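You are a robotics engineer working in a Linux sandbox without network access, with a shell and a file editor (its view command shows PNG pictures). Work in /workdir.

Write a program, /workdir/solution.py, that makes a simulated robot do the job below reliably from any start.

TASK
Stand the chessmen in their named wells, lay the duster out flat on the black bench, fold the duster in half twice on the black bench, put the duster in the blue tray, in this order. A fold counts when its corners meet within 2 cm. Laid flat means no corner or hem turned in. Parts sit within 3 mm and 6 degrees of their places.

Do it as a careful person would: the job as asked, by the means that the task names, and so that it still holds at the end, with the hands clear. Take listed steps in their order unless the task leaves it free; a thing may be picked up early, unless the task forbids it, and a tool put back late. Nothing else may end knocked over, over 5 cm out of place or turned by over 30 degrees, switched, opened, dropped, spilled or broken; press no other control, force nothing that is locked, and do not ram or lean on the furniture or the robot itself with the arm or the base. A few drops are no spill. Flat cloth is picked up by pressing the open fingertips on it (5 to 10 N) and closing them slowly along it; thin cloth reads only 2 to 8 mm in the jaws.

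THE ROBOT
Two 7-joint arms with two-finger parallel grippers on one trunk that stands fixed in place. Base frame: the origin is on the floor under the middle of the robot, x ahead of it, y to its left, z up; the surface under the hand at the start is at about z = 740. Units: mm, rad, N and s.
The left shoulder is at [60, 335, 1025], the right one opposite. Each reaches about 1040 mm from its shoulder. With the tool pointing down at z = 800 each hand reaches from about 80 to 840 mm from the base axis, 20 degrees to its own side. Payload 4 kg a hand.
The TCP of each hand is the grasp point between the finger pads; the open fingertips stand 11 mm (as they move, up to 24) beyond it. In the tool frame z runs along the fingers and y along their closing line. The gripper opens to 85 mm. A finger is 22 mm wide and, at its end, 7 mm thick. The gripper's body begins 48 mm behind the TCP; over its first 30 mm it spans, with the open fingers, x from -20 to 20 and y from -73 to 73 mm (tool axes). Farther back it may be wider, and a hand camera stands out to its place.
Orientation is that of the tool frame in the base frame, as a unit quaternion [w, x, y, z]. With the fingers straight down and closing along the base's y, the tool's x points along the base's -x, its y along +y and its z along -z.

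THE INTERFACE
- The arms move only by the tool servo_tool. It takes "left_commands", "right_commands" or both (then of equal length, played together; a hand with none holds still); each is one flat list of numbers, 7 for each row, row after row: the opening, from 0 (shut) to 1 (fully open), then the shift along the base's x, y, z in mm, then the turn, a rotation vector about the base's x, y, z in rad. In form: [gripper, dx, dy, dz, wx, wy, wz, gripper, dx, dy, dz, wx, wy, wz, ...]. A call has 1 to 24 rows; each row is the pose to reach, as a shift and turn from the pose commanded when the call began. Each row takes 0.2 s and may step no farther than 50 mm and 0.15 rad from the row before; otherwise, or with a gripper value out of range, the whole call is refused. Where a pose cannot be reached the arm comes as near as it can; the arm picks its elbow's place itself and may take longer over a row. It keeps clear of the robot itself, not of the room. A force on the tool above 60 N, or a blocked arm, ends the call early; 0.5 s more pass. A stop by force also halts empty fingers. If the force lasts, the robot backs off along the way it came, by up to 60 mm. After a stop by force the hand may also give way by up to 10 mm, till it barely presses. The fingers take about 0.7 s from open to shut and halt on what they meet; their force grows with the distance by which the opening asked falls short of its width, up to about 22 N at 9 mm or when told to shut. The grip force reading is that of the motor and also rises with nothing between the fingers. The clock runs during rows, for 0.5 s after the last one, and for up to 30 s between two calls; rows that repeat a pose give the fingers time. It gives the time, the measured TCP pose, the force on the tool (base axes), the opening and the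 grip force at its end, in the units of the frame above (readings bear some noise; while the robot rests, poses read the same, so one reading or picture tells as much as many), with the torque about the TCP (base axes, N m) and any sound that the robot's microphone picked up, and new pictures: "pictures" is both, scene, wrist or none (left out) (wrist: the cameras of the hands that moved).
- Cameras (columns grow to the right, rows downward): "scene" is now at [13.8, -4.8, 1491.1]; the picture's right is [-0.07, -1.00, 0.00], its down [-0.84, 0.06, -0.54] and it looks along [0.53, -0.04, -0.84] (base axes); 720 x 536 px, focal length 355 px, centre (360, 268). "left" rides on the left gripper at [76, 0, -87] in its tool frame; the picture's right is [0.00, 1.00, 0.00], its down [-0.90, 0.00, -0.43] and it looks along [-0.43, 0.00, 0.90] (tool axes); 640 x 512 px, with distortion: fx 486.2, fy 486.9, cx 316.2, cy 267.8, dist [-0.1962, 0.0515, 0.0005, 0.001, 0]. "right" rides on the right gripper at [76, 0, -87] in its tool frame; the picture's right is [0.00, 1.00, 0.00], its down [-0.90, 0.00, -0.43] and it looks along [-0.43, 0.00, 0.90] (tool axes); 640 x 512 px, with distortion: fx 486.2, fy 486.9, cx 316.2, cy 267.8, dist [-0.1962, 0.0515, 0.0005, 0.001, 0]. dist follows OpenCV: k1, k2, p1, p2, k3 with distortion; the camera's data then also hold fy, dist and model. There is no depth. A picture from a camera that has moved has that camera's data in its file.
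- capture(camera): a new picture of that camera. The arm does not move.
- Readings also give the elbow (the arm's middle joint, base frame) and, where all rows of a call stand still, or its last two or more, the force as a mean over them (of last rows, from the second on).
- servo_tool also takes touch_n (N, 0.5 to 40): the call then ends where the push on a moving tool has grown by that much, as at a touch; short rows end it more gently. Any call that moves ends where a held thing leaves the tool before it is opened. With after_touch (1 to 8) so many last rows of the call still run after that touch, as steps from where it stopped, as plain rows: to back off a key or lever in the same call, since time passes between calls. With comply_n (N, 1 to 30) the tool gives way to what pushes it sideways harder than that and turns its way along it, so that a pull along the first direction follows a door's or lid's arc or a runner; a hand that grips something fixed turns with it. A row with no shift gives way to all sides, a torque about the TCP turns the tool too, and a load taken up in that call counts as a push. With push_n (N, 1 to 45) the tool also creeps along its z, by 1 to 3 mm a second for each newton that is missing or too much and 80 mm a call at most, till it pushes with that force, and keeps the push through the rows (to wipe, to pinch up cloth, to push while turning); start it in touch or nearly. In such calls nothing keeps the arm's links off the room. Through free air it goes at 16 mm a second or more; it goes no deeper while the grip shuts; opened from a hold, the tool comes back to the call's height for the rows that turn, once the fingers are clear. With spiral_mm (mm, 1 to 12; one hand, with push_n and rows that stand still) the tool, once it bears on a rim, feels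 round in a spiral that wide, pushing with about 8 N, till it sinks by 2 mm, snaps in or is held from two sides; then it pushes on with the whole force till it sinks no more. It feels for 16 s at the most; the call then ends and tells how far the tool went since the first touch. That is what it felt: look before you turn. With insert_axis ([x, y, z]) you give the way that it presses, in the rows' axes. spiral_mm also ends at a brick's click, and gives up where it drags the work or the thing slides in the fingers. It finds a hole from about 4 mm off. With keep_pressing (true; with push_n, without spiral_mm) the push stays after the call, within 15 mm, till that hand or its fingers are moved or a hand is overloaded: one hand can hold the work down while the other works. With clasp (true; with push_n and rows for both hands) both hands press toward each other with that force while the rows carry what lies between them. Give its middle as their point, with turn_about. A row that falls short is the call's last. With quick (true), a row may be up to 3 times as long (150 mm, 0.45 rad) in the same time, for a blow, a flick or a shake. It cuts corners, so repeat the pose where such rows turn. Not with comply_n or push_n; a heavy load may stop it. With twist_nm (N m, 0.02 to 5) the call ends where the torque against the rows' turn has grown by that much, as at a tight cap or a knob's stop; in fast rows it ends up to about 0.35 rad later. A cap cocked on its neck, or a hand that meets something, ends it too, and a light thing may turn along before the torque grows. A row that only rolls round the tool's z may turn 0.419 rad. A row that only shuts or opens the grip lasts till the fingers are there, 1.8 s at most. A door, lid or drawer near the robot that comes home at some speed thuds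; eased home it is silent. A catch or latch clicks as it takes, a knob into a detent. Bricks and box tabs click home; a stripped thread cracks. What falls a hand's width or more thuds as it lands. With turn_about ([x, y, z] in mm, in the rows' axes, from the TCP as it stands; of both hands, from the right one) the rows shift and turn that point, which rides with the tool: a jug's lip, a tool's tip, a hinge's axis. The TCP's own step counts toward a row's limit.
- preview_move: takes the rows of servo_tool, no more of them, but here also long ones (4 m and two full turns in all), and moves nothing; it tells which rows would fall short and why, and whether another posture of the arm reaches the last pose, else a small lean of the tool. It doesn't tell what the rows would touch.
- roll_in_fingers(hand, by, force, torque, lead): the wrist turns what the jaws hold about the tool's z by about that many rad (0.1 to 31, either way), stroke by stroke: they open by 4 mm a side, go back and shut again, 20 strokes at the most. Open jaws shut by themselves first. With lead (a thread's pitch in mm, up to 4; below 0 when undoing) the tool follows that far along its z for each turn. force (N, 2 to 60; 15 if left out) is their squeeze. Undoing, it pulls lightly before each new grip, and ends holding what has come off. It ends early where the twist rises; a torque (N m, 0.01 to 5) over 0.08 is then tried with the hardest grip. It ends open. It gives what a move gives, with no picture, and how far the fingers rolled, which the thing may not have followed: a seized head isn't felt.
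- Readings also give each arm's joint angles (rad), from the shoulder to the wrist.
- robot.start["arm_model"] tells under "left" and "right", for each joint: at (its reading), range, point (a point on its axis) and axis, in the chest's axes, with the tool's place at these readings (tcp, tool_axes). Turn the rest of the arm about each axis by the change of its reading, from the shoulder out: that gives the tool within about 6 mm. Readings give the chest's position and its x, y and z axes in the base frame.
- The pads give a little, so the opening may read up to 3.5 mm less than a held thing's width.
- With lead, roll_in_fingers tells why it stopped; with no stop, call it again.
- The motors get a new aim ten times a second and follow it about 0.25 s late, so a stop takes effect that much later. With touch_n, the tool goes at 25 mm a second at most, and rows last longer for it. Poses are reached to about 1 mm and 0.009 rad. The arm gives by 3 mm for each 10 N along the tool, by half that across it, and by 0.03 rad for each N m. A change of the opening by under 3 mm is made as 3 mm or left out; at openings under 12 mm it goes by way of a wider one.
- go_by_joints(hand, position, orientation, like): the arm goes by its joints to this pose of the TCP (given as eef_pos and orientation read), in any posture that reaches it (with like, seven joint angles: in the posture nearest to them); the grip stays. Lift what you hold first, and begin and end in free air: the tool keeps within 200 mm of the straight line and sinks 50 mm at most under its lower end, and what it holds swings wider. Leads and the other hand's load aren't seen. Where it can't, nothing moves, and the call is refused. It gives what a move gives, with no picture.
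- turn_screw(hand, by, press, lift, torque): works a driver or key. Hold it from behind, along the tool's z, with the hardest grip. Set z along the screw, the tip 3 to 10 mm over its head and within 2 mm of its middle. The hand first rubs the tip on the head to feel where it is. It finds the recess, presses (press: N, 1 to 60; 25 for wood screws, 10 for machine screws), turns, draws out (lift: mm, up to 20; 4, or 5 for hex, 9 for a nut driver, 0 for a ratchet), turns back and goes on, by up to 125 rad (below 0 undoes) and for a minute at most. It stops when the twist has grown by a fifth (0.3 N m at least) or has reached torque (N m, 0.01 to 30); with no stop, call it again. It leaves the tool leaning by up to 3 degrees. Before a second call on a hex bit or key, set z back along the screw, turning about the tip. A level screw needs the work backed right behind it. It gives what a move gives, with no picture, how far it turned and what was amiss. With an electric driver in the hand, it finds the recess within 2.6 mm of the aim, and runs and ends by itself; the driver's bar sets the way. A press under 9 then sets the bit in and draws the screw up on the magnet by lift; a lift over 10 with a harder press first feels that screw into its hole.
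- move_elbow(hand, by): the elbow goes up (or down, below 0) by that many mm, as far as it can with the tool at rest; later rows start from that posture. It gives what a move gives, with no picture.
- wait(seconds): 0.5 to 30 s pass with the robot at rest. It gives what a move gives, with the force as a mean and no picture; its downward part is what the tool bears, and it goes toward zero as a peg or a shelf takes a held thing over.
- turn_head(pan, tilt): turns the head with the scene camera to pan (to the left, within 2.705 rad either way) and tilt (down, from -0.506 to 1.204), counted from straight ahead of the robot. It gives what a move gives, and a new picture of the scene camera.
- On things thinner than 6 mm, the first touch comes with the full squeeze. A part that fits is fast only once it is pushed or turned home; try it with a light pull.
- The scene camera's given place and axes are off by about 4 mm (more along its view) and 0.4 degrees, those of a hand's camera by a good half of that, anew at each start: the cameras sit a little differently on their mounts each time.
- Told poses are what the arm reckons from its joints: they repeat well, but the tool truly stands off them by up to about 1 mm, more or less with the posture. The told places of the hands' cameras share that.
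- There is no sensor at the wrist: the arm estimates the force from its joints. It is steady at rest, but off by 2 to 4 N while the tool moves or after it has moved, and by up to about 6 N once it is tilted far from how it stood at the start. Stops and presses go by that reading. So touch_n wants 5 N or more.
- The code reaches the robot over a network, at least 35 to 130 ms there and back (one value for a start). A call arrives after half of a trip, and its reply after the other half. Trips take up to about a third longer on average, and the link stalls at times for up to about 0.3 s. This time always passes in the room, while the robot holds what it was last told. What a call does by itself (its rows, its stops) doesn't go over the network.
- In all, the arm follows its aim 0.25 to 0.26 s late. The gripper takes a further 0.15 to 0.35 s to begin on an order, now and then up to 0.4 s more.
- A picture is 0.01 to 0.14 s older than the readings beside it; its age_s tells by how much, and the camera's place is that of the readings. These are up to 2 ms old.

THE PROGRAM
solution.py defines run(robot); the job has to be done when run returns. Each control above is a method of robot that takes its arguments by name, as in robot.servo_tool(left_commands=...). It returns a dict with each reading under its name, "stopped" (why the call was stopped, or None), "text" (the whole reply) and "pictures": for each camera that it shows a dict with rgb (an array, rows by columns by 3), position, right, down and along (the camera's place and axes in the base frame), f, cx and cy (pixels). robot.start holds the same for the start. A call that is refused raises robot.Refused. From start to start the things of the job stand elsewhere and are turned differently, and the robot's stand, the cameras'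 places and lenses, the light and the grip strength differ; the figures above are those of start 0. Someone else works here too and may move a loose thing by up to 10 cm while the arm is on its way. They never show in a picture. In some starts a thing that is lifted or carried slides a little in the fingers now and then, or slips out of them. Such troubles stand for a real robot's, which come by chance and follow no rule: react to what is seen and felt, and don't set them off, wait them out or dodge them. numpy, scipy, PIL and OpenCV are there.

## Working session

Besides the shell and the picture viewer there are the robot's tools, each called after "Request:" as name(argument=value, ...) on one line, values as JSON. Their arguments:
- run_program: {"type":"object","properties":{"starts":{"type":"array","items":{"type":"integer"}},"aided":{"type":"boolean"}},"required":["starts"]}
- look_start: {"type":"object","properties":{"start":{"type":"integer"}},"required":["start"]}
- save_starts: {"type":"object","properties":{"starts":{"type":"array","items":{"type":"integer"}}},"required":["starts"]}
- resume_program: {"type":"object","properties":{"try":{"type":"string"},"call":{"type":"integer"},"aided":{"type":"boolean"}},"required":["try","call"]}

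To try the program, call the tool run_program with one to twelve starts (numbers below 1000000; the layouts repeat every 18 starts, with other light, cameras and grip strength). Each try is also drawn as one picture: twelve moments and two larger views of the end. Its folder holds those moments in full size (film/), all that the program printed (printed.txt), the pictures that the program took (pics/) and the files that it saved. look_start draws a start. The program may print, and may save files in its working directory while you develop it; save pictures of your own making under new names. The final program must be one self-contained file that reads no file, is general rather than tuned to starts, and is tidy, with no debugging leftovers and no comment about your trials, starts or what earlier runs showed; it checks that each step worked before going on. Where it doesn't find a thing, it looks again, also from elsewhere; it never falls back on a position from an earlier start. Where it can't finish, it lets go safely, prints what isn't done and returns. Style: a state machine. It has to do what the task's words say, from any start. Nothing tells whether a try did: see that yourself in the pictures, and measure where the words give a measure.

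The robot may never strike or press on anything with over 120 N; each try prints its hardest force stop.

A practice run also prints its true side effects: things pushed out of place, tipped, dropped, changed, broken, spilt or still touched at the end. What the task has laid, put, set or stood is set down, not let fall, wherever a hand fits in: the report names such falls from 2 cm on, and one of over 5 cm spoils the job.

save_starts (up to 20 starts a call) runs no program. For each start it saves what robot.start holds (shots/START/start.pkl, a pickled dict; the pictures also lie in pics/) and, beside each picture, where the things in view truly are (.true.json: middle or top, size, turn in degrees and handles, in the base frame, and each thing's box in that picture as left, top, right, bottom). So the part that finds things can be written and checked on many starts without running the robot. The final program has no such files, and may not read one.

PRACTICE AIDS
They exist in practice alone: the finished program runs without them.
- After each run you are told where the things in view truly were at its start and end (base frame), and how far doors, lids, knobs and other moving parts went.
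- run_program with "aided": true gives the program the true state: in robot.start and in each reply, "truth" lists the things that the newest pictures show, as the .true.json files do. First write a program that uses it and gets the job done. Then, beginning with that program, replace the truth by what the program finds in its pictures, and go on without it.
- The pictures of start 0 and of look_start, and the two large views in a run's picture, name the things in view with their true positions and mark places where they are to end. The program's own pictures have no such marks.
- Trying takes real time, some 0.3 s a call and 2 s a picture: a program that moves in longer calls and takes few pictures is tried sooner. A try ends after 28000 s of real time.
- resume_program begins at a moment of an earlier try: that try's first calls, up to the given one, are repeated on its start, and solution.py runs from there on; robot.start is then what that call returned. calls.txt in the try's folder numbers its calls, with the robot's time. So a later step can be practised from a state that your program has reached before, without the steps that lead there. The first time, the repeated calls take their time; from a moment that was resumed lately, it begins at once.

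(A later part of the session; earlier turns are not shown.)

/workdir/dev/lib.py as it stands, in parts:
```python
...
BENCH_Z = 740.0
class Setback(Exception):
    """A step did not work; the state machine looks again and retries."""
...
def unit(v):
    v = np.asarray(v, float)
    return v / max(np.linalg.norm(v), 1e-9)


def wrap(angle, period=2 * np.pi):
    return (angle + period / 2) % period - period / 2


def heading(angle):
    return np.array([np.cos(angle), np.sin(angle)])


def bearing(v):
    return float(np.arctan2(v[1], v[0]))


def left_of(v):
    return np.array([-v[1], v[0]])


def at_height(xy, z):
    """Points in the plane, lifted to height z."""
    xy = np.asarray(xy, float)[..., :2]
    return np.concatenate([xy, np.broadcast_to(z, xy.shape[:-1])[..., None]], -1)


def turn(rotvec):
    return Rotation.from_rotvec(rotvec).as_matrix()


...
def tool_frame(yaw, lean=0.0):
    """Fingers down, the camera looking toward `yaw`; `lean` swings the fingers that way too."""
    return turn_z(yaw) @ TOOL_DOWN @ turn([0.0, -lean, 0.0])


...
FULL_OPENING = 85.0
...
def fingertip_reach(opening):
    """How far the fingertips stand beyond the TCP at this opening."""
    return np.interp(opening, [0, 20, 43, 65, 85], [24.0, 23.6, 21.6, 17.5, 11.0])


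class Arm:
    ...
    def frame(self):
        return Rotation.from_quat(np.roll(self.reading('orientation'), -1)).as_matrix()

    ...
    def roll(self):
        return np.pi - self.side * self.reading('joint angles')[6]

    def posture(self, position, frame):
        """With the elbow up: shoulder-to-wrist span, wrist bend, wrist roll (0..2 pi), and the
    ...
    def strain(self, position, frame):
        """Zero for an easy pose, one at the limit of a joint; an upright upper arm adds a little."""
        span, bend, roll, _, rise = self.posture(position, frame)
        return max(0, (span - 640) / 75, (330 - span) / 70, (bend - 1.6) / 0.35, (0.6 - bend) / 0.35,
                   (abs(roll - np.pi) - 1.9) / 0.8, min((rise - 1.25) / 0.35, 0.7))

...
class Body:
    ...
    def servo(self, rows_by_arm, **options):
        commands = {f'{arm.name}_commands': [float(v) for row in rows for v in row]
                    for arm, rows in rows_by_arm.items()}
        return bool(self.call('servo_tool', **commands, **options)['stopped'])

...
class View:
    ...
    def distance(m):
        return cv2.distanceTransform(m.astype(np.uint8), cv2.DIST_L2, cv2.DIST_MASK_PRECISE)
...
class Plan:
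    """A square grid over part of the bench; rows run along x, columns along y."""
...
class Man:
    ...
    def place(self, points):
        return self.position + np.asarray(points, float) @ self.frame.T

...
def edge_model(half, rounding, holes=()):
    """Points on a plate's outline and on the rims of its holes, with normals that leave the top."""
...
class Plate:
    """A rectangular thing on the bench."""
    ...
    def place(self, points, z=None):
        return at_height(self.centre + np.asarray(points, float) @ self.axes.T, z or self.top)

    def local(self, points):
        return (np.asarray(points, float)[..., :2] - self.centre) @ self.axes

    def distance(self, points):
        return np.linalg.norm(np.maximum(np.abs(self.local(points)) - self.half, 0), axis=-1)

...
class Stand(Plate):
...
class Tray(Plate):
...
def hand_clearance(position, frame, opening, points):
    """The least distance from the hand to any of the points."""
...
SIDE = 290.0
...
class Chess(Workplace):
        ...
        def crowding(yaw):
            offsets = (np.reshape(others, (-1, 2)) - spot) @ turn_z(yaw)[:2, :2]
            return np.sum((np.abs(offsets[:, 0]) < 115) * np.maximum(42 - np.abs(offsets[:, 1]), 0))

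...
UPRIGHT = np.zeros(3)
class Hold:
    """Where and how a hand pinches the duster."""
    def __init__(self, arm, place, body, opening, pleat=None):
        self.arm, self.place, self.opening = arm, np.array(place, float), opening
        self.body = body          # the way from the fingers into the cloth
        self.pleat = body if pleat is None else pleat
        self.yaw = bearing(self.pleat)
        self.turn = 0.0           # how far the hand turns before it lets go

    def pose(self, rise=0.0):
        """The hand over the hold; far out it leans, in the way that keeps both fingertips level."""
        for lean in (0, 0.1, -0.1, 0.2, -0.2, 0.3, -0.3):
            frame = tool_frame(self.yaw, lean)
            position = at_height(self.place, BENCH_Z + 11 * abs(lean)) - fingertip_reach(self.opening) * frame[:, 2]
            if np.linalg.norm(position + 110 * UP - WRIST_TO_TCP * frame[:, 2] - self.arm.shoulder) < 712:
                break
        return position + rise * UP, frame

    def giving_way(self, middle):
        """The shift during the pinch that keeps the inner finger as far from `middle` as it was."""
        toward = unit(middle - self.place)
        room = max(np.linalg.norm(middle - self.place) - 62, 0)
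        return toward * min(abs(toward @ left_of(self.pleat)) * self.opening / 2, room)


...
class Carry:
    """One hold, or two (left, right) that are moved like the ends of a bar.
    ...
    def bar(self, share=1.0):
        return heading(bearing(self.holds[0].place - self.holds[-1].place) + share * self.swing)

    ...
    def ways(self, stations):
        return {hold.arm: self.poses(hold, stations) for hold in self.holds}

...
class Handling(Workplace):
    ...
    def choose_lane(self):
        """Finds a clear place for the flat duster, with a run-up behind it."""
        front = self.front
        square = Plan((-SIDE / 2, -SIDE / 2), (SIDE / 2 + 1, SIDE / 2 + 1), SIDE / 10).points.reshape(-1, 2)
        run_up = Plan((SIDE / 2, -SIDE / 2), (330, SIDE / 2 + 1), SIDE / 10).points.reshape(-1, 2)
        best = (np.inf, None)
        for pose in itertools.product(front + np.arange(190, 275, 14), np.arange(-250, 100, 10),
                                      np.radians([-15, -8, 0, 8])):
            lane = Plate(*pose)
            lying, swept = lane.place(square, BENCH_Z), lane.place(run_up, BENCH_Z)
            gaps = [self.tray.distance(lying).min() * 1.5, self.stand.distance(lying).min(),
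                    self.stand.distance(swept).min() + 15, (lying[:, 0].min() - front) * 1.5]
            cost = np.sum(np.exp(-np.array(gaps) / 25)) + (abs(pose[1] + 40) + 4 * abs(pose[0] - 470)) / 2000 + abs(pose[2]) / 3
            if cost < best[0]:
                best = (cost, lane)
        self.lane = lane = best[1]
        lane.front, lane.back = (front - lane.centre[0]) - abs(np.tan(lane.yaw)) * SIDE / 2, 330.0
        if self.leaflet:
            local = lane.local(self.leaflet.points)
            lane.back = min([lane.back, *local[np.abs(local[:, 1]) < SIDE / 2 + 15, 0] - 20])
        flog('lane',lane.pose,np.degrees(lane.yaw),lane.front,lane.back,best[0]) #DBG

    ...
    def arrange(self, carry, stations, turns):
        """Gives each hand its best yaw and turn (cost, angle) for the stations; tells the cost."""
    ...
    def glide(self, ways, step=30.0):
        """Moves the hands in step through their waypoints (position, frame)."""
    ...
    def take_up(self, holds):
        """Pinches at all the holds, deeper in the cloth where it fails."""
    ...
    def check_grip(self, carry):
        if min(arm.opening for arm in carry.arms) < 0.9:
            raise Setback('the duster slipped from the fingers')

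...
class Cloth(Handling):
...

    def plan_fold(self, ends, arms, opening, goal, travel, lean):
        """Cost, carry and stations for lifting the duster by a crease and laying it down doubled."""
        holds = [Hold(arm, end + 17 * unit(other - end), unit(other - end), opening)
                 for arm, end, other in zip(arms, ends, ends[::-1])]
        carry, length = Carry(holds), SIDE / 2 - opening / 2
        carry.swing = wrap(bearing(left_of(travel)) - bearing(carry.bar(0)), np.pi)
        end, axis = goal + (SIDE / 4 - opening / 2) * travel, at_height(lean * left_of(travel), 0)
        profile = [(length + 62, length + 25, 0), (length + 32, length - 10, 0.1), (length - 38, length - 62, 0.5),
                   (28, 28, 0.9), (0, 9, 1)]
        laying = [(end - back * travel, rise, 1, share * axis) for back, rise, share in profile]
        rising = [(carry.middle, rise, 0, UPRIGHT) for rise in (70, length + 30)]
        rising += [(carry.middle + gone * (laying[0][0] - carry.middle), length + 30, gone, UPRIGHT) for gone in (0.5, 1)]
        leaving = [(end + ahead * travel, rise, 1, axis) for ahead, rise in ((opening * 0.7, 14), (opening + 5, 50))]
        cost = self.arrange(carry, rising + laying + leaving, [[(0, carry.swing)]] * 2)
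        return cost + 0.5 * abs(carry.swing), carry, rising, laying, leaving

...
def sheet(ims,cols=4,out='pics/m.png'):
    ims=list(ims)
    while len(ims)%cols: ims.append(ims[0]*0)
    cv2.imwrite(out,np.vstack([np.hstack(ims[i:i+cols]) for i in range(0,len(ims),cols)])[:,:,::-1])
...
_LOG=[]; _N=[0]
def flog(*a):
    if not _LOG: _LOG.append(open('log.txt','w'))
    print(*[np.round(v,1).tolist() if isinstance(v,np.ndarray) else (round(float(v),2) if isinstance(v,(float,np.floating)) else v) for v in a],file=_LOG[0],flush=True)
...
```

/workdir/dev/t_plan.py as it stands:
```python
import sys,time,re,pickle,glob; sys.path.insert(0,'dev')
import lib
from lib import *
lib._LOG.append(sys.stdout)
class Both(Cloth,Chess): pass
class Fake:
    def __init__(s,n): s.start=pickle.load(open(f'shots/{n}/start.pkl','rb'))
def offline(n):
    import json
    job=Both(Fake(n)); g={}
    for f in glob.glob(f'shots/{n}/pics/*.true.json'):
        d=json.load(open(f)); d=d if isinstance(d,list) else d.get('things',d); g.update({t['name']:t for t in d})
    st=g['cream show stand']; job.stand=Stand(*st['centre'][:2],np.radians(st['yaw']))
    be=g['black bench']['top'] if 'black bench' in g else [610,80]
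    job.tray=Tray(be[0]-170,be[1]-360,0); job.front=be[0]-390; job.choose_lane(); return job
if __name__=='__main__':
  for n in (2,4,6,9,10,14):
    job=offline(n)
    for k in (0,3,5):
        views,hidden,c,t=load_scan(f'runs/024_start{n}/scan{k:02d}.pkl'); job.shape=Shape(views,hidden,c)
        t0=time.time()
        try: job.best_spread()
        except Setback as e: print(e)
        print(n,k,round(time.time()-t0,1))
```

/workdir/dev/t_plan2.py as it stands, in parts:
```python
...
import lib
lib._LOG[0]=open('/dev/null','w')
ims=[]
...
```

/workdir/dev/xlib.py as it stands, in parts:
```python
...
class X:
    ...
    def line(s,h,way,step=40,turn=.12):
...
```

```bash
cd /workdir && python3 - <<'E'
s=open('src/m_clothjob.py').read()
a=s.index("    def plan_fold(self")
new='''    def crowding(self, middle, travel, half):
        """High if a cloth of these half sizes, lying here, would be near the stand, the tray or the edge."""
        points = Plate(*middle, bearing(travel)).place(edge_model(np.array(half), 0)[0], BENCH_Z)
        gaps = [self.tray.distance(points).min(), self.stand.distance(points).min(), points[:, 0].min() - self.front]
        return 8 * np.sum(np.exp(-np.array(gaps) / 14))

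    def plan_fold(self, ends, opening, goal, travel, lean):
        """Cost, carry and stations for lifting the duster by a crease and laying it down doubled."""
        holds = [Hold(arm, end + 17 * unit(other - end), unit(other - end), opening)
                 for arm, end, other in zip(self.body.arms, ends, ends[::-1])]
        carry, length = Carry(holds), SIDE / 2 - opening / 2
        carry.swing = wrap(bearing(left_of(travel)) - bearing(carry.bar(0)), np.pi)
        end, axis = goal + (SIDE / 4 - opening / 2) * travel, at_height(lean * left_of(travel), 0)
        profile = [(length + 62, length + 25, 0), (length + 32, length - 10, 0.1), (length - 38, length - 62, 0.5),
                   (28, 28, 0.9), (0, 9, 1)]
        laying = [(end - back * travel, rise, 1, share * axis) for back, rise, share in profile]
        rising = [(carry.middle, rise, 0, UPRIGHT) for rise in (70, length + 30)]
        rising += [(carry.middle + gone * (laying[0][0] - carry.middle), length + 30, gone, UPRIGHT) for gone in (0.5, 1)]
        leaving = [(end + ahead * travel, rise, 1, axis) for ahead, rise in ((opening * 0.7, 14), (opening + 5, 50))]
        cost = self.arrange(carry, rising + laying + leaving, [[(0, carry.swing)]] * 2)
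        return cost + 0.5 * abs(carry.swing), carry, rising, laying, leaving

    def fold_places(self, count):
        """Costs, places and directions of travel for a fold.

        The first lies aslant, so that the arms can pass each other in the second. That one ends
        with its crease toward the tray.
        """
        places = []
        for slant, shift in itertools.product((-0.55, 0.55, -0.75, 0.75, -1.1, 1.1, -1.57, 1.57),
                                              Plan((-40, -60), (41, 61), 20).points.reshape(-1, 2)):
            middle = self.lane.centre + shift
            if count == 1:
                travel, half, miss = heading(slant), (SIDE / 4, SIDE / 2), np.linalg.norm(shift)
            else:
                travel, half = heading(slant - np.pi / 2), (SIDE / 4, SIDE / 4)
                miss = np.linalg.norm(middle - self.tray.centre - (0, 170) + 130 * travel)
            cost = 2 * abs(slant) + 0.2 * slant + miss / 80 + self.crowding(middle, travel, half)
            places.append((cost + self.crowding(middle - 65 * travel, travel, half) / 2, middle, travel))
        places.sort(key=lambda place: place[0])
        return [place for k, place in enumerate(places)
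                if not any(place[2] @ other[2] > 0.999 and np.linalg.norm(place[1] - other[1]) < 50 for other in places[:k])]

    def fold(self, count):
        """Folds the duster in half for the first or the second time."""
        corners = self.shape.corners()
        middles = (corners + np.roll(corners, -1, 0)) / 2
        creases = sorted((middles[0::2], middles[1::2]), key=lambda ends: np.linalg.norm(ends[0] - ends[1]))
        creases, opening = (creases, 44) if count == 1 else (creases[:1], 70)
        best = (np.inf,)
        for (extra, goal, travel), lean, ends, order in itertools.product(self.fold_places(count), (0.5, 0.3, 0.1),
                                                                         creases, (1, -1)):
            extra += 2 * (0.5 - lean)
            if extra + 1 < best[0] and order * unit(ends[0] - ends[1])[1] > -0.3:
                cost, *plan = self.plan_fold(ends[::order], opening, goal, travel, lean)
                if cost + extra < best[0]:
                    best = (cost + extra, goal, travel, *plan)
                    said=(cost,extra,goal,round(np.degrees(bearing(travel))),lean,round(np.degrees(plan[0].swing))) #DBG
        if best[0] == np.inf:
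            raise Setback('the duster cannot be folded where it lies')
        flog(' fix fold',*said) #DBG
        _, self.place, self.crease_way, carry, rising, laying, leaving = best
        self.take_up(carry.holds)
        self.glide(carry.ways(rising), 25)
        self.check_grip(carry)
        self.glide(carry.ways(laying), 20)
        for arm in carry.arms:
            arm.grip = 8 + 8 * count
        self.body.servo({arm: [[arm.grip / FULL_OPENING, 0, 0, 0, 0, 0, 0]] * 2 for arm in carry.arms})
        self.glide(carry.ways(leaving), 14)
        self.glide(carry.ways([(leaving[-1][0], 170, 1, UPRIGHT)]), 40)
'''
open('src/m_clothjob.py','w').write(s[:a]+new)
E
cat > dev/t.py <<'E'
from t_plan import *
import lib
class Q:
    def __init__(s,c): s.c=np.array(c,float)
    def corners(s): return s.c
for n in (0,2,4,6,9,10,12,3,13,7,1,5,8,11,14,15,16,17):
    job=offline(n); job.take_up=lambda h:1/0; pl=job.lane; t0=time.time(); print(n,job.tray.centre)
    for cnt,half in ((1,(145,145)),(2,(73,145))):
        job.shape=Q(pl.place(np.array([(1,1),(-1,1),(-1,-1),(1,-1)])*half,740)[:,:2])
        try: job.fold(cnt)
        except ZeroDivisionError: pl=Plate(*job.place,bearing(job.crease_way))
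        except Setback as e: print(e)
    print('   ',round(time.time()-t0,1))
E
dev/build.sh dev/x14.py dev/xf.py dev/e_fold.py; sed -n 1,60p src/f_stand.py; python3 dev/t.py
```

```text
# ---------------------------------------------------------------- the stand and the tray

STAND_TOP = BENCH_Z + 24.0
WELLS = np.array([(x, y) for y in (36.0, -20.0) for x in (-75.0, -25.0, 25.0, 75.0)])
WELL_RADIUS = 14.5
WELL_FLOOR = STAND_TOP - 8.0
LABEL_BELOW_WELL = 22.7
TRAY_FLOOR = BENCH_Z + 4.0


def edge_model(half, rounding, holes=()):
    """Points on a plate's outline and on the rims of its holes, with normals that leave the top."""
    ring = heading(np.arange(24) * np.pi / 12).T
    points = [hole + WELL_RADIUS * ring for hole in holes]
    normals = [-ring] * len(holes)
    for normal in heading(np.arange(4) * np.pi / 2).T.round():
        reach = abs(half @ left_of(normal)) - rounding
        along = np.arange(-reach, reach + 1, 5.0)[:, None] * left_of(normal)
        points.append(normal * half + along)
        normals.append(np.tile(normal, (len(along), 1)))
    points = np.concatenate(points)
    return points, np.concatenate(normals), np.arange(len(points)) < len(ring) * len(holes)


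class Plate:
    """A rectangular thing on the bench."""
    half = top = edges = None

    def __init__(self, x, y, yaw):
        self.pose = np.array([x, y, yaw], float)
        self.centre, self.yaw = self.pose[:2], yaw
        self.axes = turn_z(yaw)[:2, :2]
        self.support = 0.0

    def place(self, points, z=None):
        return at_height(self.centre + np.asarray(points, float) @ self.axes.T, z or self.top)

    def local(self, points):
        return (np.asarray(points, float)[..., :2] - self.centre) @ self.axes

    def distance(self, points):
        return np.linalg.norm(np.maximum(np.abs(self.local(points)) - self.half, 0), axis=-1)

    @property
    def solid(self):
        corners = self.half * [(1, 1), (1, -1), (-1, -1), (-1, 1)]
        return np.concatenate([self.place(corners), self.place(corners, BENCH_Z)])


class Stand(Plate):
    half, top = np.array([105.0, 60.0]), STAND_TOP
    edges = edge_model(half, 5, WELLS)

    @staticmethod
    def shade(view):
        return channels(view).mean(0)


class Tray(Plate):
lane [494.0, -140.0, -0.1] -8.0 -294.38 330.0 0.72
0 [ 440. -430.]
 fix fold 1.06 3.82 [454.0, -100.0] 32 0.3 40
the duster cannot be folded where it lies
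    1.1
lane [466.0, 30.0, 0.0] 0.0 -246.0 330.0 0.14
2 [ 440. -280.]
 fix fold 1.25 2.36 [466.0, 30.0] -32 0.3 -32
the duster cannot be folded where it lies
    0.7
lane [466.0, -50.0, 0.0] 0.0 -246.0 330.0 0.5
4 [ 440. -330.]
 fix fold 1.17 3.36 [466.0, -50.0] -90 0.3 0
 fix fold 3.11 5.01 [506.0, -90.0] -180 0.1 0
    0.7
lane [480.0, -140.0, 0.0] 0.0 -260.0 330.0 0.37
6 [ 440. -430.]
 fix fold 1.14 2.74 [480.0, -80.0] 32 0.3 32
the duster cannot be folded where it lies
    0.9
lane [474.0, 0.0, 0.0] 0.0 -204.0 330.0 0.08
9 [ 490. -330.]
 fix fold 1.23 1.7 [514.0, 20.0] -32 0.5 -32
the duster cannot be folded where it lies
    0.6
lane [524.0, -10.0, 0.0] 0.0 -204.0 330.0 0.18
10 [ 540. -330.]
 fix fold 1.49 1.81 [564.0, 10.0] -32 0.5 -32
the duster cannot be folded where it lies
    0.8
lane [466.0, -250.0, 0.0] 0.0 -246.0 330.0 1.15
12 [ 440. -430.]
 fix fold 1.87 8.83 [506.0, -190.0] 63 0.5 63
 fix fold 3.65 5.05 [426.0, -190.0] -27 0.3 0
    1.0
lane [480.0, -100.0, 0.0] 0.0 -260.0 330.0 0.79
3 [ 440. -380.]
 fix fold 1.31 3.79 [440.0, -40.0] 32 0.3 32
the duster cannot be folded where it lies
    1.0
lane [488.0, -50.0, 0.0] 0.0 -218.0 330.0 0.85
13 [ 490. -330.]
 fix fold 1.26 3.94 [488.0, -50.0] 90 0.5 0
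 fix fold 2.78 5.27 [528.0, -90.0] -180 0.1 0
    0.8
lane [474.0, -40.0, 0.0] 0.0 -204.0 330.0 0.04
7 [ 490. -430.]
 fix fold 1.25 1.6 [514.0, -40.0] -32 0.5 -32
the duster cannot be folded where it lies
    0.6
lane [466.0, 50.0, 0.0] 0.0 -246.0 330.0 0.08
1 [ 440. -280.]
 fix fold 1.28 1.23 [466.0, 50.0] -32 0.5 -32
the duster cannot be folded where it lies
    0.6
lane [474.0, -40.0, 0.0] 0.0 -204.0 330.0 0.05
5 [ 490. -380.]
 fix fold 1.31 1.66 [514.0, -40.0] -32 0.5 -32
the duster cannot be folded where it lies
    0.6
lane [538.0, -100.0, 0.0] 0.0 -218.0 330.0 0.65
8 [ 540. -380.]
 fix fold 1.68 4.13 [558.0, -40.0] 63 0.5 63
 fix fold 3.75 4.01 [518.0, -100.0] -27 0.5 0
    1.0
lane [510.0, -50.0, 0.0] 0.0 -190.0 330.0 0.8
11 [ 540. -330.]
 fix fold 1.46 3.88 [550.0, 10.0] 63 0.5 63
 fix fold 3.6 5.27 [510.0, -90.0] 0 0.5 27
    1.5
lane [480.0, -40.0, 0.0] 0.0 -260.0 330.0 0.27
14 [ 440. -330.]
 fix fold 1.31 2.31 [480.0, -20.0] -32 0.3 -32
the duster cannot be folded where it lies
    0.7
lane [474.0, -40.0, 0.0] 0.0 -204.0 330.0 0.3
15 [ 490. -330.]
 fix fold 1.21 3.45 [474.0, -40.0] -90 0.3 0
 fix fold 2.92 5.24 [454.0, -80.0] 0 0.5 0
    0.7
lane [474.0, -130.0, 0.0] 0.0 -204.0 330.0 0.11
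16 [ 490. -480.]
 fix fold 1.39 1.63 [514.0, -130.0] -32 0.5 -32
the duster cannot be folded where it lies
    0.7
lane [466.0, -70.0, 0.0] 0.0 -246.0 330.0 0.14
17 [ 440. -380.]
 fix fold 1.46 1.59 [466.0, -50.0] -32 0.5 -32
the duster cannot be folded where it lies
    0.7
```

```bash
cd /workdir && cat > dev/t2.py <<'E'
from t_plan import *
import lib
lib._LOG[0]=open('/dev/null','w')
ims=[]
for n in range(18):
    job=offline(n); im=np.zeros((330,450,3),np.uint8); P=lambda p:np.round(np.stack([(450-np.asarray(p)[...,1]-50)/2.2,(900-np.asarray(p)[...,0])/2.2],-1)).astype(np.int32)
    sq=np.array([(1,1),(-1,1),(-1,-1),(1,-1)])
    for pl,h,c in ((job.stand,Stand.half,(255,255,200)),(job.tray,Tray.half,(80,80,255)),(job.lane,np.array([146,146]),(255,255,0))):
        cv2.polylines(im,[P(pl.place(sq*h,740))],True,c,1)
    cv2.line(im,tuple(P([job.front,500])),tuple(P([job.front,-700])),(100,100,100))
    cv2.putText(im,f'{n} st{job.stand.centre.round()} lane{job.lane.centre}',(3,14),0,.45,(255,255,255),1); ims.append(im[:,:])
sheet(ims,5)
E
python3 dev/t2.py
cat > dev/t3.py <<'E'
from t_plan import *
import lib
job=offline(2)
pl=Plate(466,30,-0.55)
C=pl.place(np.array([(1,1),(-1,1),(-1,-1),(1,-1)])*(73,145),740)[:,:2]
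M=(C+np.roll(C,-1,0))/2; ends=M[1::2]; print(ends, job.tray.centre)
hr=job.hand_risk
def hand_risk(arm,poses,obs):
    r=hr(arm,poses,obs); print(arm.name,r,'strain',np.round([arm.strain(*p) for p in poses],1),'roll',np.round([arm.posture(*p)[2] for p in poses],1)[[0,-1]],'clr',np.round([hand_clearance(*p,40,obs) for p in poses])); return r
job.hand_risk=hand_risk
gb=job.body.gap_between
def gap(p):
    g=gb(p); print(round(g),end=' '); return g
job.body.gap_between=gap
print(job.plan_fold(ends,70,np.array([480,0]),heading(-.55-np.pi/2),0.3)[0])
E
python3 dev/t3.py
```

```text
lane [466.0, 30.0, 0.0] 0.0 -246.0 330.0 0.14
[[403.76570989  68.15616771]
 [528.23429011  -8.15616771]] [ 440. -280.]
left inf strain [1.4 1.4 1.4 1.4 1.5 1.4 1.4 1.5 1.2 0.8 0.7 0.7 0.7] roll [0.1 0.7] clr [40. 40. 40. 40. 40. 40. 40. 40. 40. 40. 40. 40. 40.]
left 0.10247055171882259 strain [0.1 0.  0.  0.  0.  0.  0.  0.  0.  0.  0.  0.  0. ] roll [3.2 3.8] clr [40. 40. 40. 40. 40. 40. 40. 40. 40. 40. 40. 40. 40.]
right 1.4630791369541087 strain [0.  0.  0.  0.  0.2 0.6 0.6 0.3 0.  0.5 0.8 0.9 0.8] roll [2.  2.8] clr [40. 40. 40. 40. 40. 40. 40. 40. 40. 40. 40. 17. 28.]
right inf strain [0.1 0.1 0.1 0.1 0.2 0.6 0.6 0.3 0.2 0.6 0.9 1.2 1.1] roll [5.1 5.9] clr [40. 40. 40. 40. 40. 40. 40. 40. 40. 40. 40. 17. 28.]
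63 63 63 63 63 61 61 63 63 63 63 63 63 inf
```

View /workdir/pics/m.png

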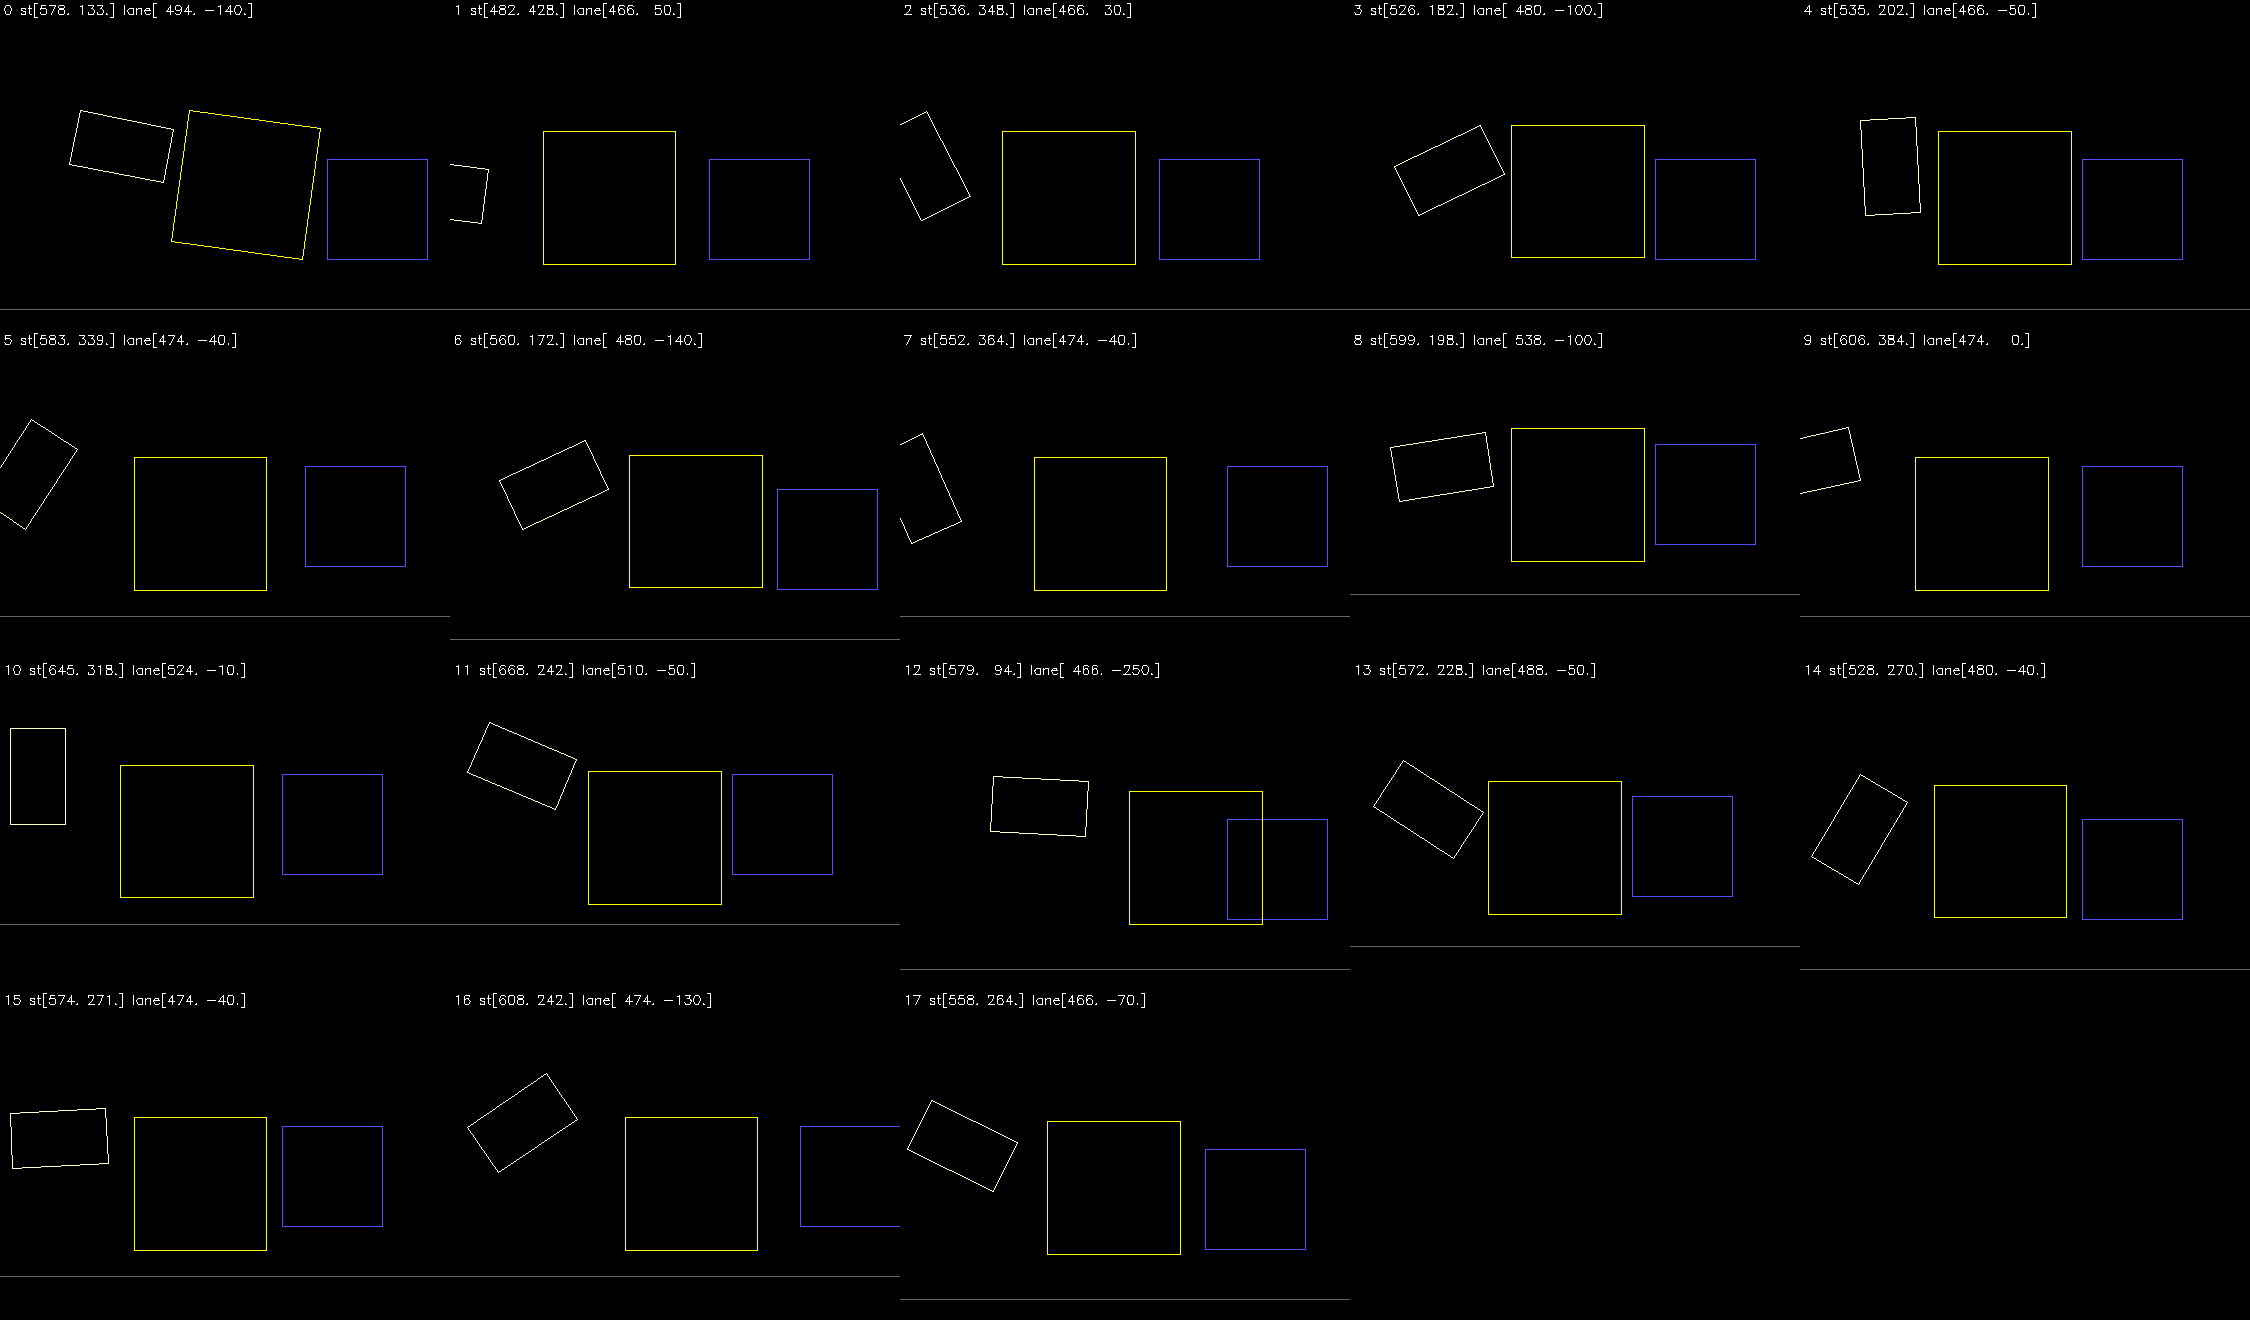

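```bash
cd /workdir && python3 - <<'E'
s=open('src/f_stand.py').read()
s=s.replace('''        return np.linalg.norm(np.maximum(np.abs(self.local(points)) - self.half, 0), axis=-1)
''','''        """From points to the outline; negative inside."""
        beyond = np.abs(self.local(points)) - self.half
        return np.linalg.norm(np.maximum(beyond, 0), axis=-1) + np.minimum(beyond.max(-1), 0)
''')
open('src/f_stand.py','w').write(s)
s=open('src/m_clothjob.py').read()
s=s.replace('''        self.turn = 0.0           # how far the hand turns before it lets go
''','''        self.turn = 0.0           # how far the hand turns before it lets go
        self.step = 0.0           # how much higher the inner finger stands, where the outer one is on the bench
''')
s=s.replace('''            frame = tool_frame(self.yaw, lean)
            position = at_height(self.place, BENCH_Z + 11 * abs(lean)) - fingertip_reach(self.opening) * frame[:, 2]
''','''            frame = turn(at_height(-left_of(self.body) * self.step / self.opening, 0)) @ tool_frame(self.yaw, lean)
            position = at_height(self.place, BENCH_Z + 11 * abs(lean) + self.step)
            position -= fingertip_reach(self.opening) * frame[:, 2]
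''')
s=s.replace('''        toward = unit(middle - self.place)
''','''        if self.step:
            return self.body * self.opening / 2
        toward = unit(middle - self.place)
''')
s=s.replace("front + np.arange(190, 275, 14)","front + np.arange(176, 275, 14)").replace("np.arange(-250, 100, 10),","np.arange(-250, 100, 7),")
a=s.index("    def plan_fold(self")
new='''    def plan_hanging(self, holds, length, end, travel, lean, floor=0.0, drag=32.0):
        """Cost, carry and stations for hanging the duster by a crease and laying it down behind the hands."""
        carry, axis = Carry(holds), at_height(lean * left_of(travel), 0)
        carry.swing = wrap(bearing(left_of(travel)) - bearing(carry.bar(0)), np.pi)
        top = length + 30 + 6 * floor
        profile = [(length + 2 * drag, top - floor, 0), (length + drag, length - 10, 0.1),
                   (length + drag - 70, length - 62, 0.5), (28, 28, 0.9), (0, 9, 1)]
        laying = [(end - back * travel, floor + rise, 1, share * axis) for back, rise, share in profile]
        rising = [(carry.middle, rise, 0, UPRIGHT) for rise in (70, top)]
        rising += [(carry.middle + gone * (laying[0][0] - carry.middle), top, gone, UPRIGHT) for gone in (0.5, 1)]
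        pleat = SIDE / 2 - length
        leaving = [(end + ahead * travel, floor + rise, 1, axis) for ahead, rise in ((1.4 * pleat, 14), (2 * pleat, 50))]
        cost = self.arrange(carry, rising + laying + leaving, [[(0, carry.swing)]] * 2)
        return cost + 0.5 * abs(carry.swing) + 2 * (0.5 - lean), carry, rising, laying, leaving

    def best_hanging(self, options):
        """The cheapest plan among options of an extra cost and the arguments of plan_hanging."""
        best = (np.inf,)
        for extra, *option in sorted(options, key=lambda option: option[0]):
            if extra + 0.5 < best[0]:
                cost, *plan = self.plan_hanging(*option)
                if cost + extra < best[0]:
                    best = (cost + extra, option[3], *plan)
                    said=(cost,extra,option[2],round(np.degrees(bearing(option[3]))),option[4],round(np.degrees(plan[0].swing))) #DBG
        if best[0] == np.inf:
            raise Setback('the hands cannot take the duster where it lies')
        flog(' fix hang',*said) #DBG
        self.crease_way = best[1]
        return best[2:]

    def hang_and_lay(self, carry, rising, laying, leaving, opening):
        self.take_up(carry.holds)
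        self.glide(carry.ways(rising), 25)
        self.check_grip(carry)
        self.glide(carry.ways(laying), 20)
        for arm in carry.arms:
            arm.grip = opening
        self.body.servo({arm: [[opening / FULL_OPENING, 0, 0, 0, 0, 0, 0]] * 2 for arm in carry.arms})
        self.glide(carry.ways(leaving), 14)
        self.glide(carry.ways([(leaving[-1][0], 170, 1, UPRIGHT)]), 40)

    def fold(self, count):
        """Folds the duster in half: first across the bench, then toward the robot, the hands side by side."""
        corners = self.shape.corners()
        middles = (corners + np.roll(corners, -1, 0)) / 2
        creases = sorted((middles[0::2], middles[1::2]), key=lambda ends: np.linalg.norm(ends[0] - ends[1]))
        if count == 1:
            opening, half, ways = 44, (SIDE / 4, SIDE / 2), [(0, -90), (0, 90), (0.5, -105), (0.5, 75), (0.5, -75), (0.5, 105)]
        else:
            opening, half, ways, creases = 70, (SIDE / 4, SIDE / 4), [(0, 180), (0.5, 165), (1.5, 0), (2, -15)], creases[:1]
        options = []
        for ends, (extra, angle), shift, lean in itertools.product(
                creases + [ends[::-1] for ends in creases], ways, [(0, 0), (40, 0), (0, 50), (40, 50)], (0.5, 0.3, 0.1)):
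            goal, travel = self.lane.centre + shift, heading(np.radians(angle))
            holds = [Hold(arm, end + 17 * unit(other - end), unit(other - end), opening)
                     for arm, end, other in zip(self.body.arms, ends, ends[::-1])]
            extra += self.crowding(goal, travel, half) + self.crowding(goal - 65 * travel, travel, half) / 2
            if unit(ends[0] - ends[1])[1] > -0.3:
                options.append((extra + np.linalg.norm(goal - (500, -20)) / 150, holds, (SIDE - opening) / 2,
                                goal + (SIDE / 4 - opening / 2) * travel, travel, lean))
        self.hang_and_lay(*self.best_hanging(options), 8 + 8 * count)

    def plan_put_away(self, outside, opening, step):
        corners = self.shape.corners()
        sides = np.roll(corners, -1, 0) - corners
        k = np.argmin([left_of(unit(side)) @ self.crease_way for side in sides])
        inward, along, depth = left_of(unit(sides[k])), unit(sides[k]), opening - outside
        places = [corners[k] + 17 * along, corners[k] + sides[k] - 17 * along]
        options = []
        for slant, lean, aside in itertools.product((0, -0.13, 0.13, -0.26), (0.5, 0.3, 0.1), (0, 14)):
            holds = [Hold(arm, place + (opening / 2 - outside) * inward, inward, opening, along)
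                     for arm, place in zip(self.body.arms, sorted(places, key=lambda place: -place[1]))]
            for hold in holds:
                hold.step = step
            travel = heading(self.tray.yaw + np.pi / 2 * round((bearing(-inward) - self.tray.yaw) / (np.pi / 2)) + slant)
            end = self.tray.centre + (0, aside) + (SIDE / 4 - depth - 5) * travel
            options.append((4 * abs(slant) + aside / 30, holds, SIDE / 2 - depth, end, travel, lean, 4.0, 12.0))
        return self.best_hanging(options)
'''
open('src/m_clothjob.py','w').write(s[:a]+new)
E
cat > dev/t.py <<'E'
from t_plan import *
import lib
class Q:
    def __init__(s,c): s.c=np.array(c,float)
    def corners(s): return s.c
sq=np.array([(1,1),(-1,1),(-1,-1),(1,-1)])
for n in (0,2,4,6,9,10,12,3,13,7,1,5,8,11,14,15,16,17):
    job=offline(n); pl=job.lane; t0=time.time(); print(n,job.tray.centre)
    def hal(carry,rising,laying,leaving,o): job.place=laying[-1][0]-(73-carry.holds[0].opening/2)*job.crease_way
    job.hang_and_lay=hal
    try:
      for cnt,half in ((1,(145,145)),(2,(73,145))):
        job.shape=Q(pl.place(sq*half,740)[:,:2]); job.fold(cnt); pl=Plate(*job.place,bearing(job.crease_way))
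      job.shape=Q(pl.place(sq*73,740)[:,:2]); carry,r,l,lv=job.plan_put_away(10,50,4)
      print('    tilt',[np.degrees(np.arccos(-f[2,2])).round() for p,f in carry.ways(l)[job.left]])
    except Setback as e: print(e)
    print('   ',round(time.time()-t0,1))
E
dev/build.sh dev/x14.py dev/xf.py dev/e_fold.py; python3 dev/t.py | paste -s | sed 's/lane/\nlane/g; s/\t/ /g; s/  */ /g'
```

```text
lane [494.0, -145.0, -0.1] -8.0 -294.38 330.0 0.73 0 [ 440. -430.] fix hang 1.56 1.15 [507.1, -46.2] 75 0.5 -7 fix hang 3.64 1.16 [496.5, -95.0] 180 0.1 15 the hands cannot take the duster where it lies 3.6 
lane [466.0, 30.0, 0.0] 0.0 -246.0 330.0 0.14 2 [ 440. -280.] fix hang 1.08 0.35 [506.0, -20.5] -90 0.5 0 fix hang 3.47 0.34 [468.5, 30.0] 180 0.1 0 the hands cannot take the duster where it lies 2.8 
lane [466.0, -47.0, 0.0] 0.0 -246.0 330.0 0.49 4 [ 440. -330.] fix hang 1.14 0.51 [506.0, 3.5] 90 0.5 0 fix hang 3.47 0.2 [468.5, -47.0] 180 0.1 0 the hands cannot take the duster where it lies 2.4 
lane [480.0, -138.0, 0.0] 0.0 -260.0 330.0 0.37 6 [ 440. -430.] fix hang 2.01 0.54 [520.0, -37.5] 90 0.5 -90 fix hang 3.65 0.57 [482.5, -88.0] 180 0.1 0 the hands cannot take the duster where it lies 3.9 
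lane [474.0, -5.0, 0.0] 0.0 -204.0 330.0 0.08 9 [ 490. -330.] fix hang 1.17 0.39 [474.0, 45.5] 90 0.5 0 fix hang 3.4 0.14 [476.5, -5.0] 180 0.1 0 the hands cannot take the duster where it lies 3.6 
lane [524.0, -5.0, 0.0] 0.0 -204.0 330.0 0.18 10 [ 540. -330.] fix hang 1.72 0.66 [524.0, -5.5] -90 0.5 0 fix hang 3.47 0.19 [486.5, -5.0] 180 0.1 0 the hands cannot take the duster where it lies 4.9 
lane [494.0, -159.0, -0.1] -8.0 -294.38 330.0 1.61 12 [ 440. -430.] fix hang 2.17 1.76 [534.0, -108.5] 90 0.5 -82 fix hang 4.03 1.04 [496.5, -159.0] 180 0.1 0 the hands cannot take the duster where it lies 4.0 
lane [480.0, -103.0, 0.0] 0.0 -260.0 330.0 0.79 3 [ 440. -380.] fix hang 1.91 0.68 [520.0, -2.5] 90 0.5 0 fix hang 3.33 0.86 [482.5, -53.0] 180 0.1 0 the hands cannot take the duster where it lies 3.6 
lane [488.0, -54.0, 0.0] 0.0 -218.0 330.0 0.85 13 [ 490. -330.] fix hang 1.25 0.85 [488.0, -3.5] 90 0.5 0 fix hang 3.28 0.33 [490.5, -54.0] 180 0.1 0 the hands cannot take the duster where it lies 3.0 
lane [474.0, -40.0, 0.0] 0.0 -204.0 330.0 0.04 7 [ 490. -430.] fix hang 1.2 0.17 [514.0, 10.5] 90 0.5 0 fix hang 3.39 0.16 [476.5, -40.0] 180 0.1 0 the hands cannot take the duster where it lies 3.7 
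lane [466.0, 44.0, 0.0] 0.0 -246.0 330.0 0.08 1 [ 440. -280.] fix hang 1.15 0.49 [466.0, -6.5] -90 0.5 0 fix hang 3.47 0.43 [468.5, 44.0] 180 0.1 0 the hands cannot take the duster where it lies 3.2 
lane [474.0, -40.0, 0.0] 0.0 -204.0 330.0 0.05 5 [ 490. -380.] fix hang 1.2 0.18 [514.0, 10.5] 90 0.5 0 fix hang 3.39 0.16 [476.5, -40.0] 180 0.1 0 the hands cannot take the duster where it lies 3.8 
lane [538.0, -96.0, 0.0] 0.0 -218.0 330.0 0.64 8 [ 540. -380.] fix hang 1.96 0.94 [538.0, -45.5] 90 0.5 -90 fix hang 3.37 0.49 [500.5, -46.0] 180 0.1 0 the hands cannot take the duster where it lies 4.7 
lane [496.0, -47.0, 0.0] 0.0 -176.0 330.0 0.8 11 [ 540. -330.] fix hang 1.8 0.71 [536.0, 3.5] 90 0.5 0 fix hang 3.34 0.32 [498.5, -47.0] 180 0.1 0 the hands cannot take the duster where it lies 2.9 
lane [480.0, -33.0, 0.0] 0.0 -260.0 330.0 0.27 14 [ 440. -330.] fix hang 1.25 0.28 [520.0, 17.5] 90 0.5 0 fix hang 3.34 0.16 [482.5, -33.0] 180 0.1 0 the hands cannot take the duster where it lies 4.2 
lane [474.0, -40.0, 0.0] 0.0 -204.0 330.0 0.3 15 [ 490. -330.] fix hang 1.2 0.37 [514.0, 10.5] 90 0.5 0 fix hang 3.39 0.17 [476.5, -40.0] 180 0.1 0 the hands cannot take the duster where it lies 3.0 
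lane [474.0, -131.0, 0.0] 0.0 -204.0 330.0 0.11 16 [ 490. -480.] fix hang 1.88 0.43 [514.0, -30.5] 90 0.5 -90 fix hang 3.67 0.42 [476.5, -81.0] 180 0.1 0 the hands cannot take the duster where it lies 5.2 
lane [466.0, -75.0, 0.0] 0.0 -246.0 330.0 0.15 17 [ 440. -380.] fix hang 1.4 0.06 [506.0, 25.5] 90 0.5 0 fix hang 3.48 0.06 [468.5, -25.0] 180 0.1 0 the hands cannot take the duster where it lies 3.8
```

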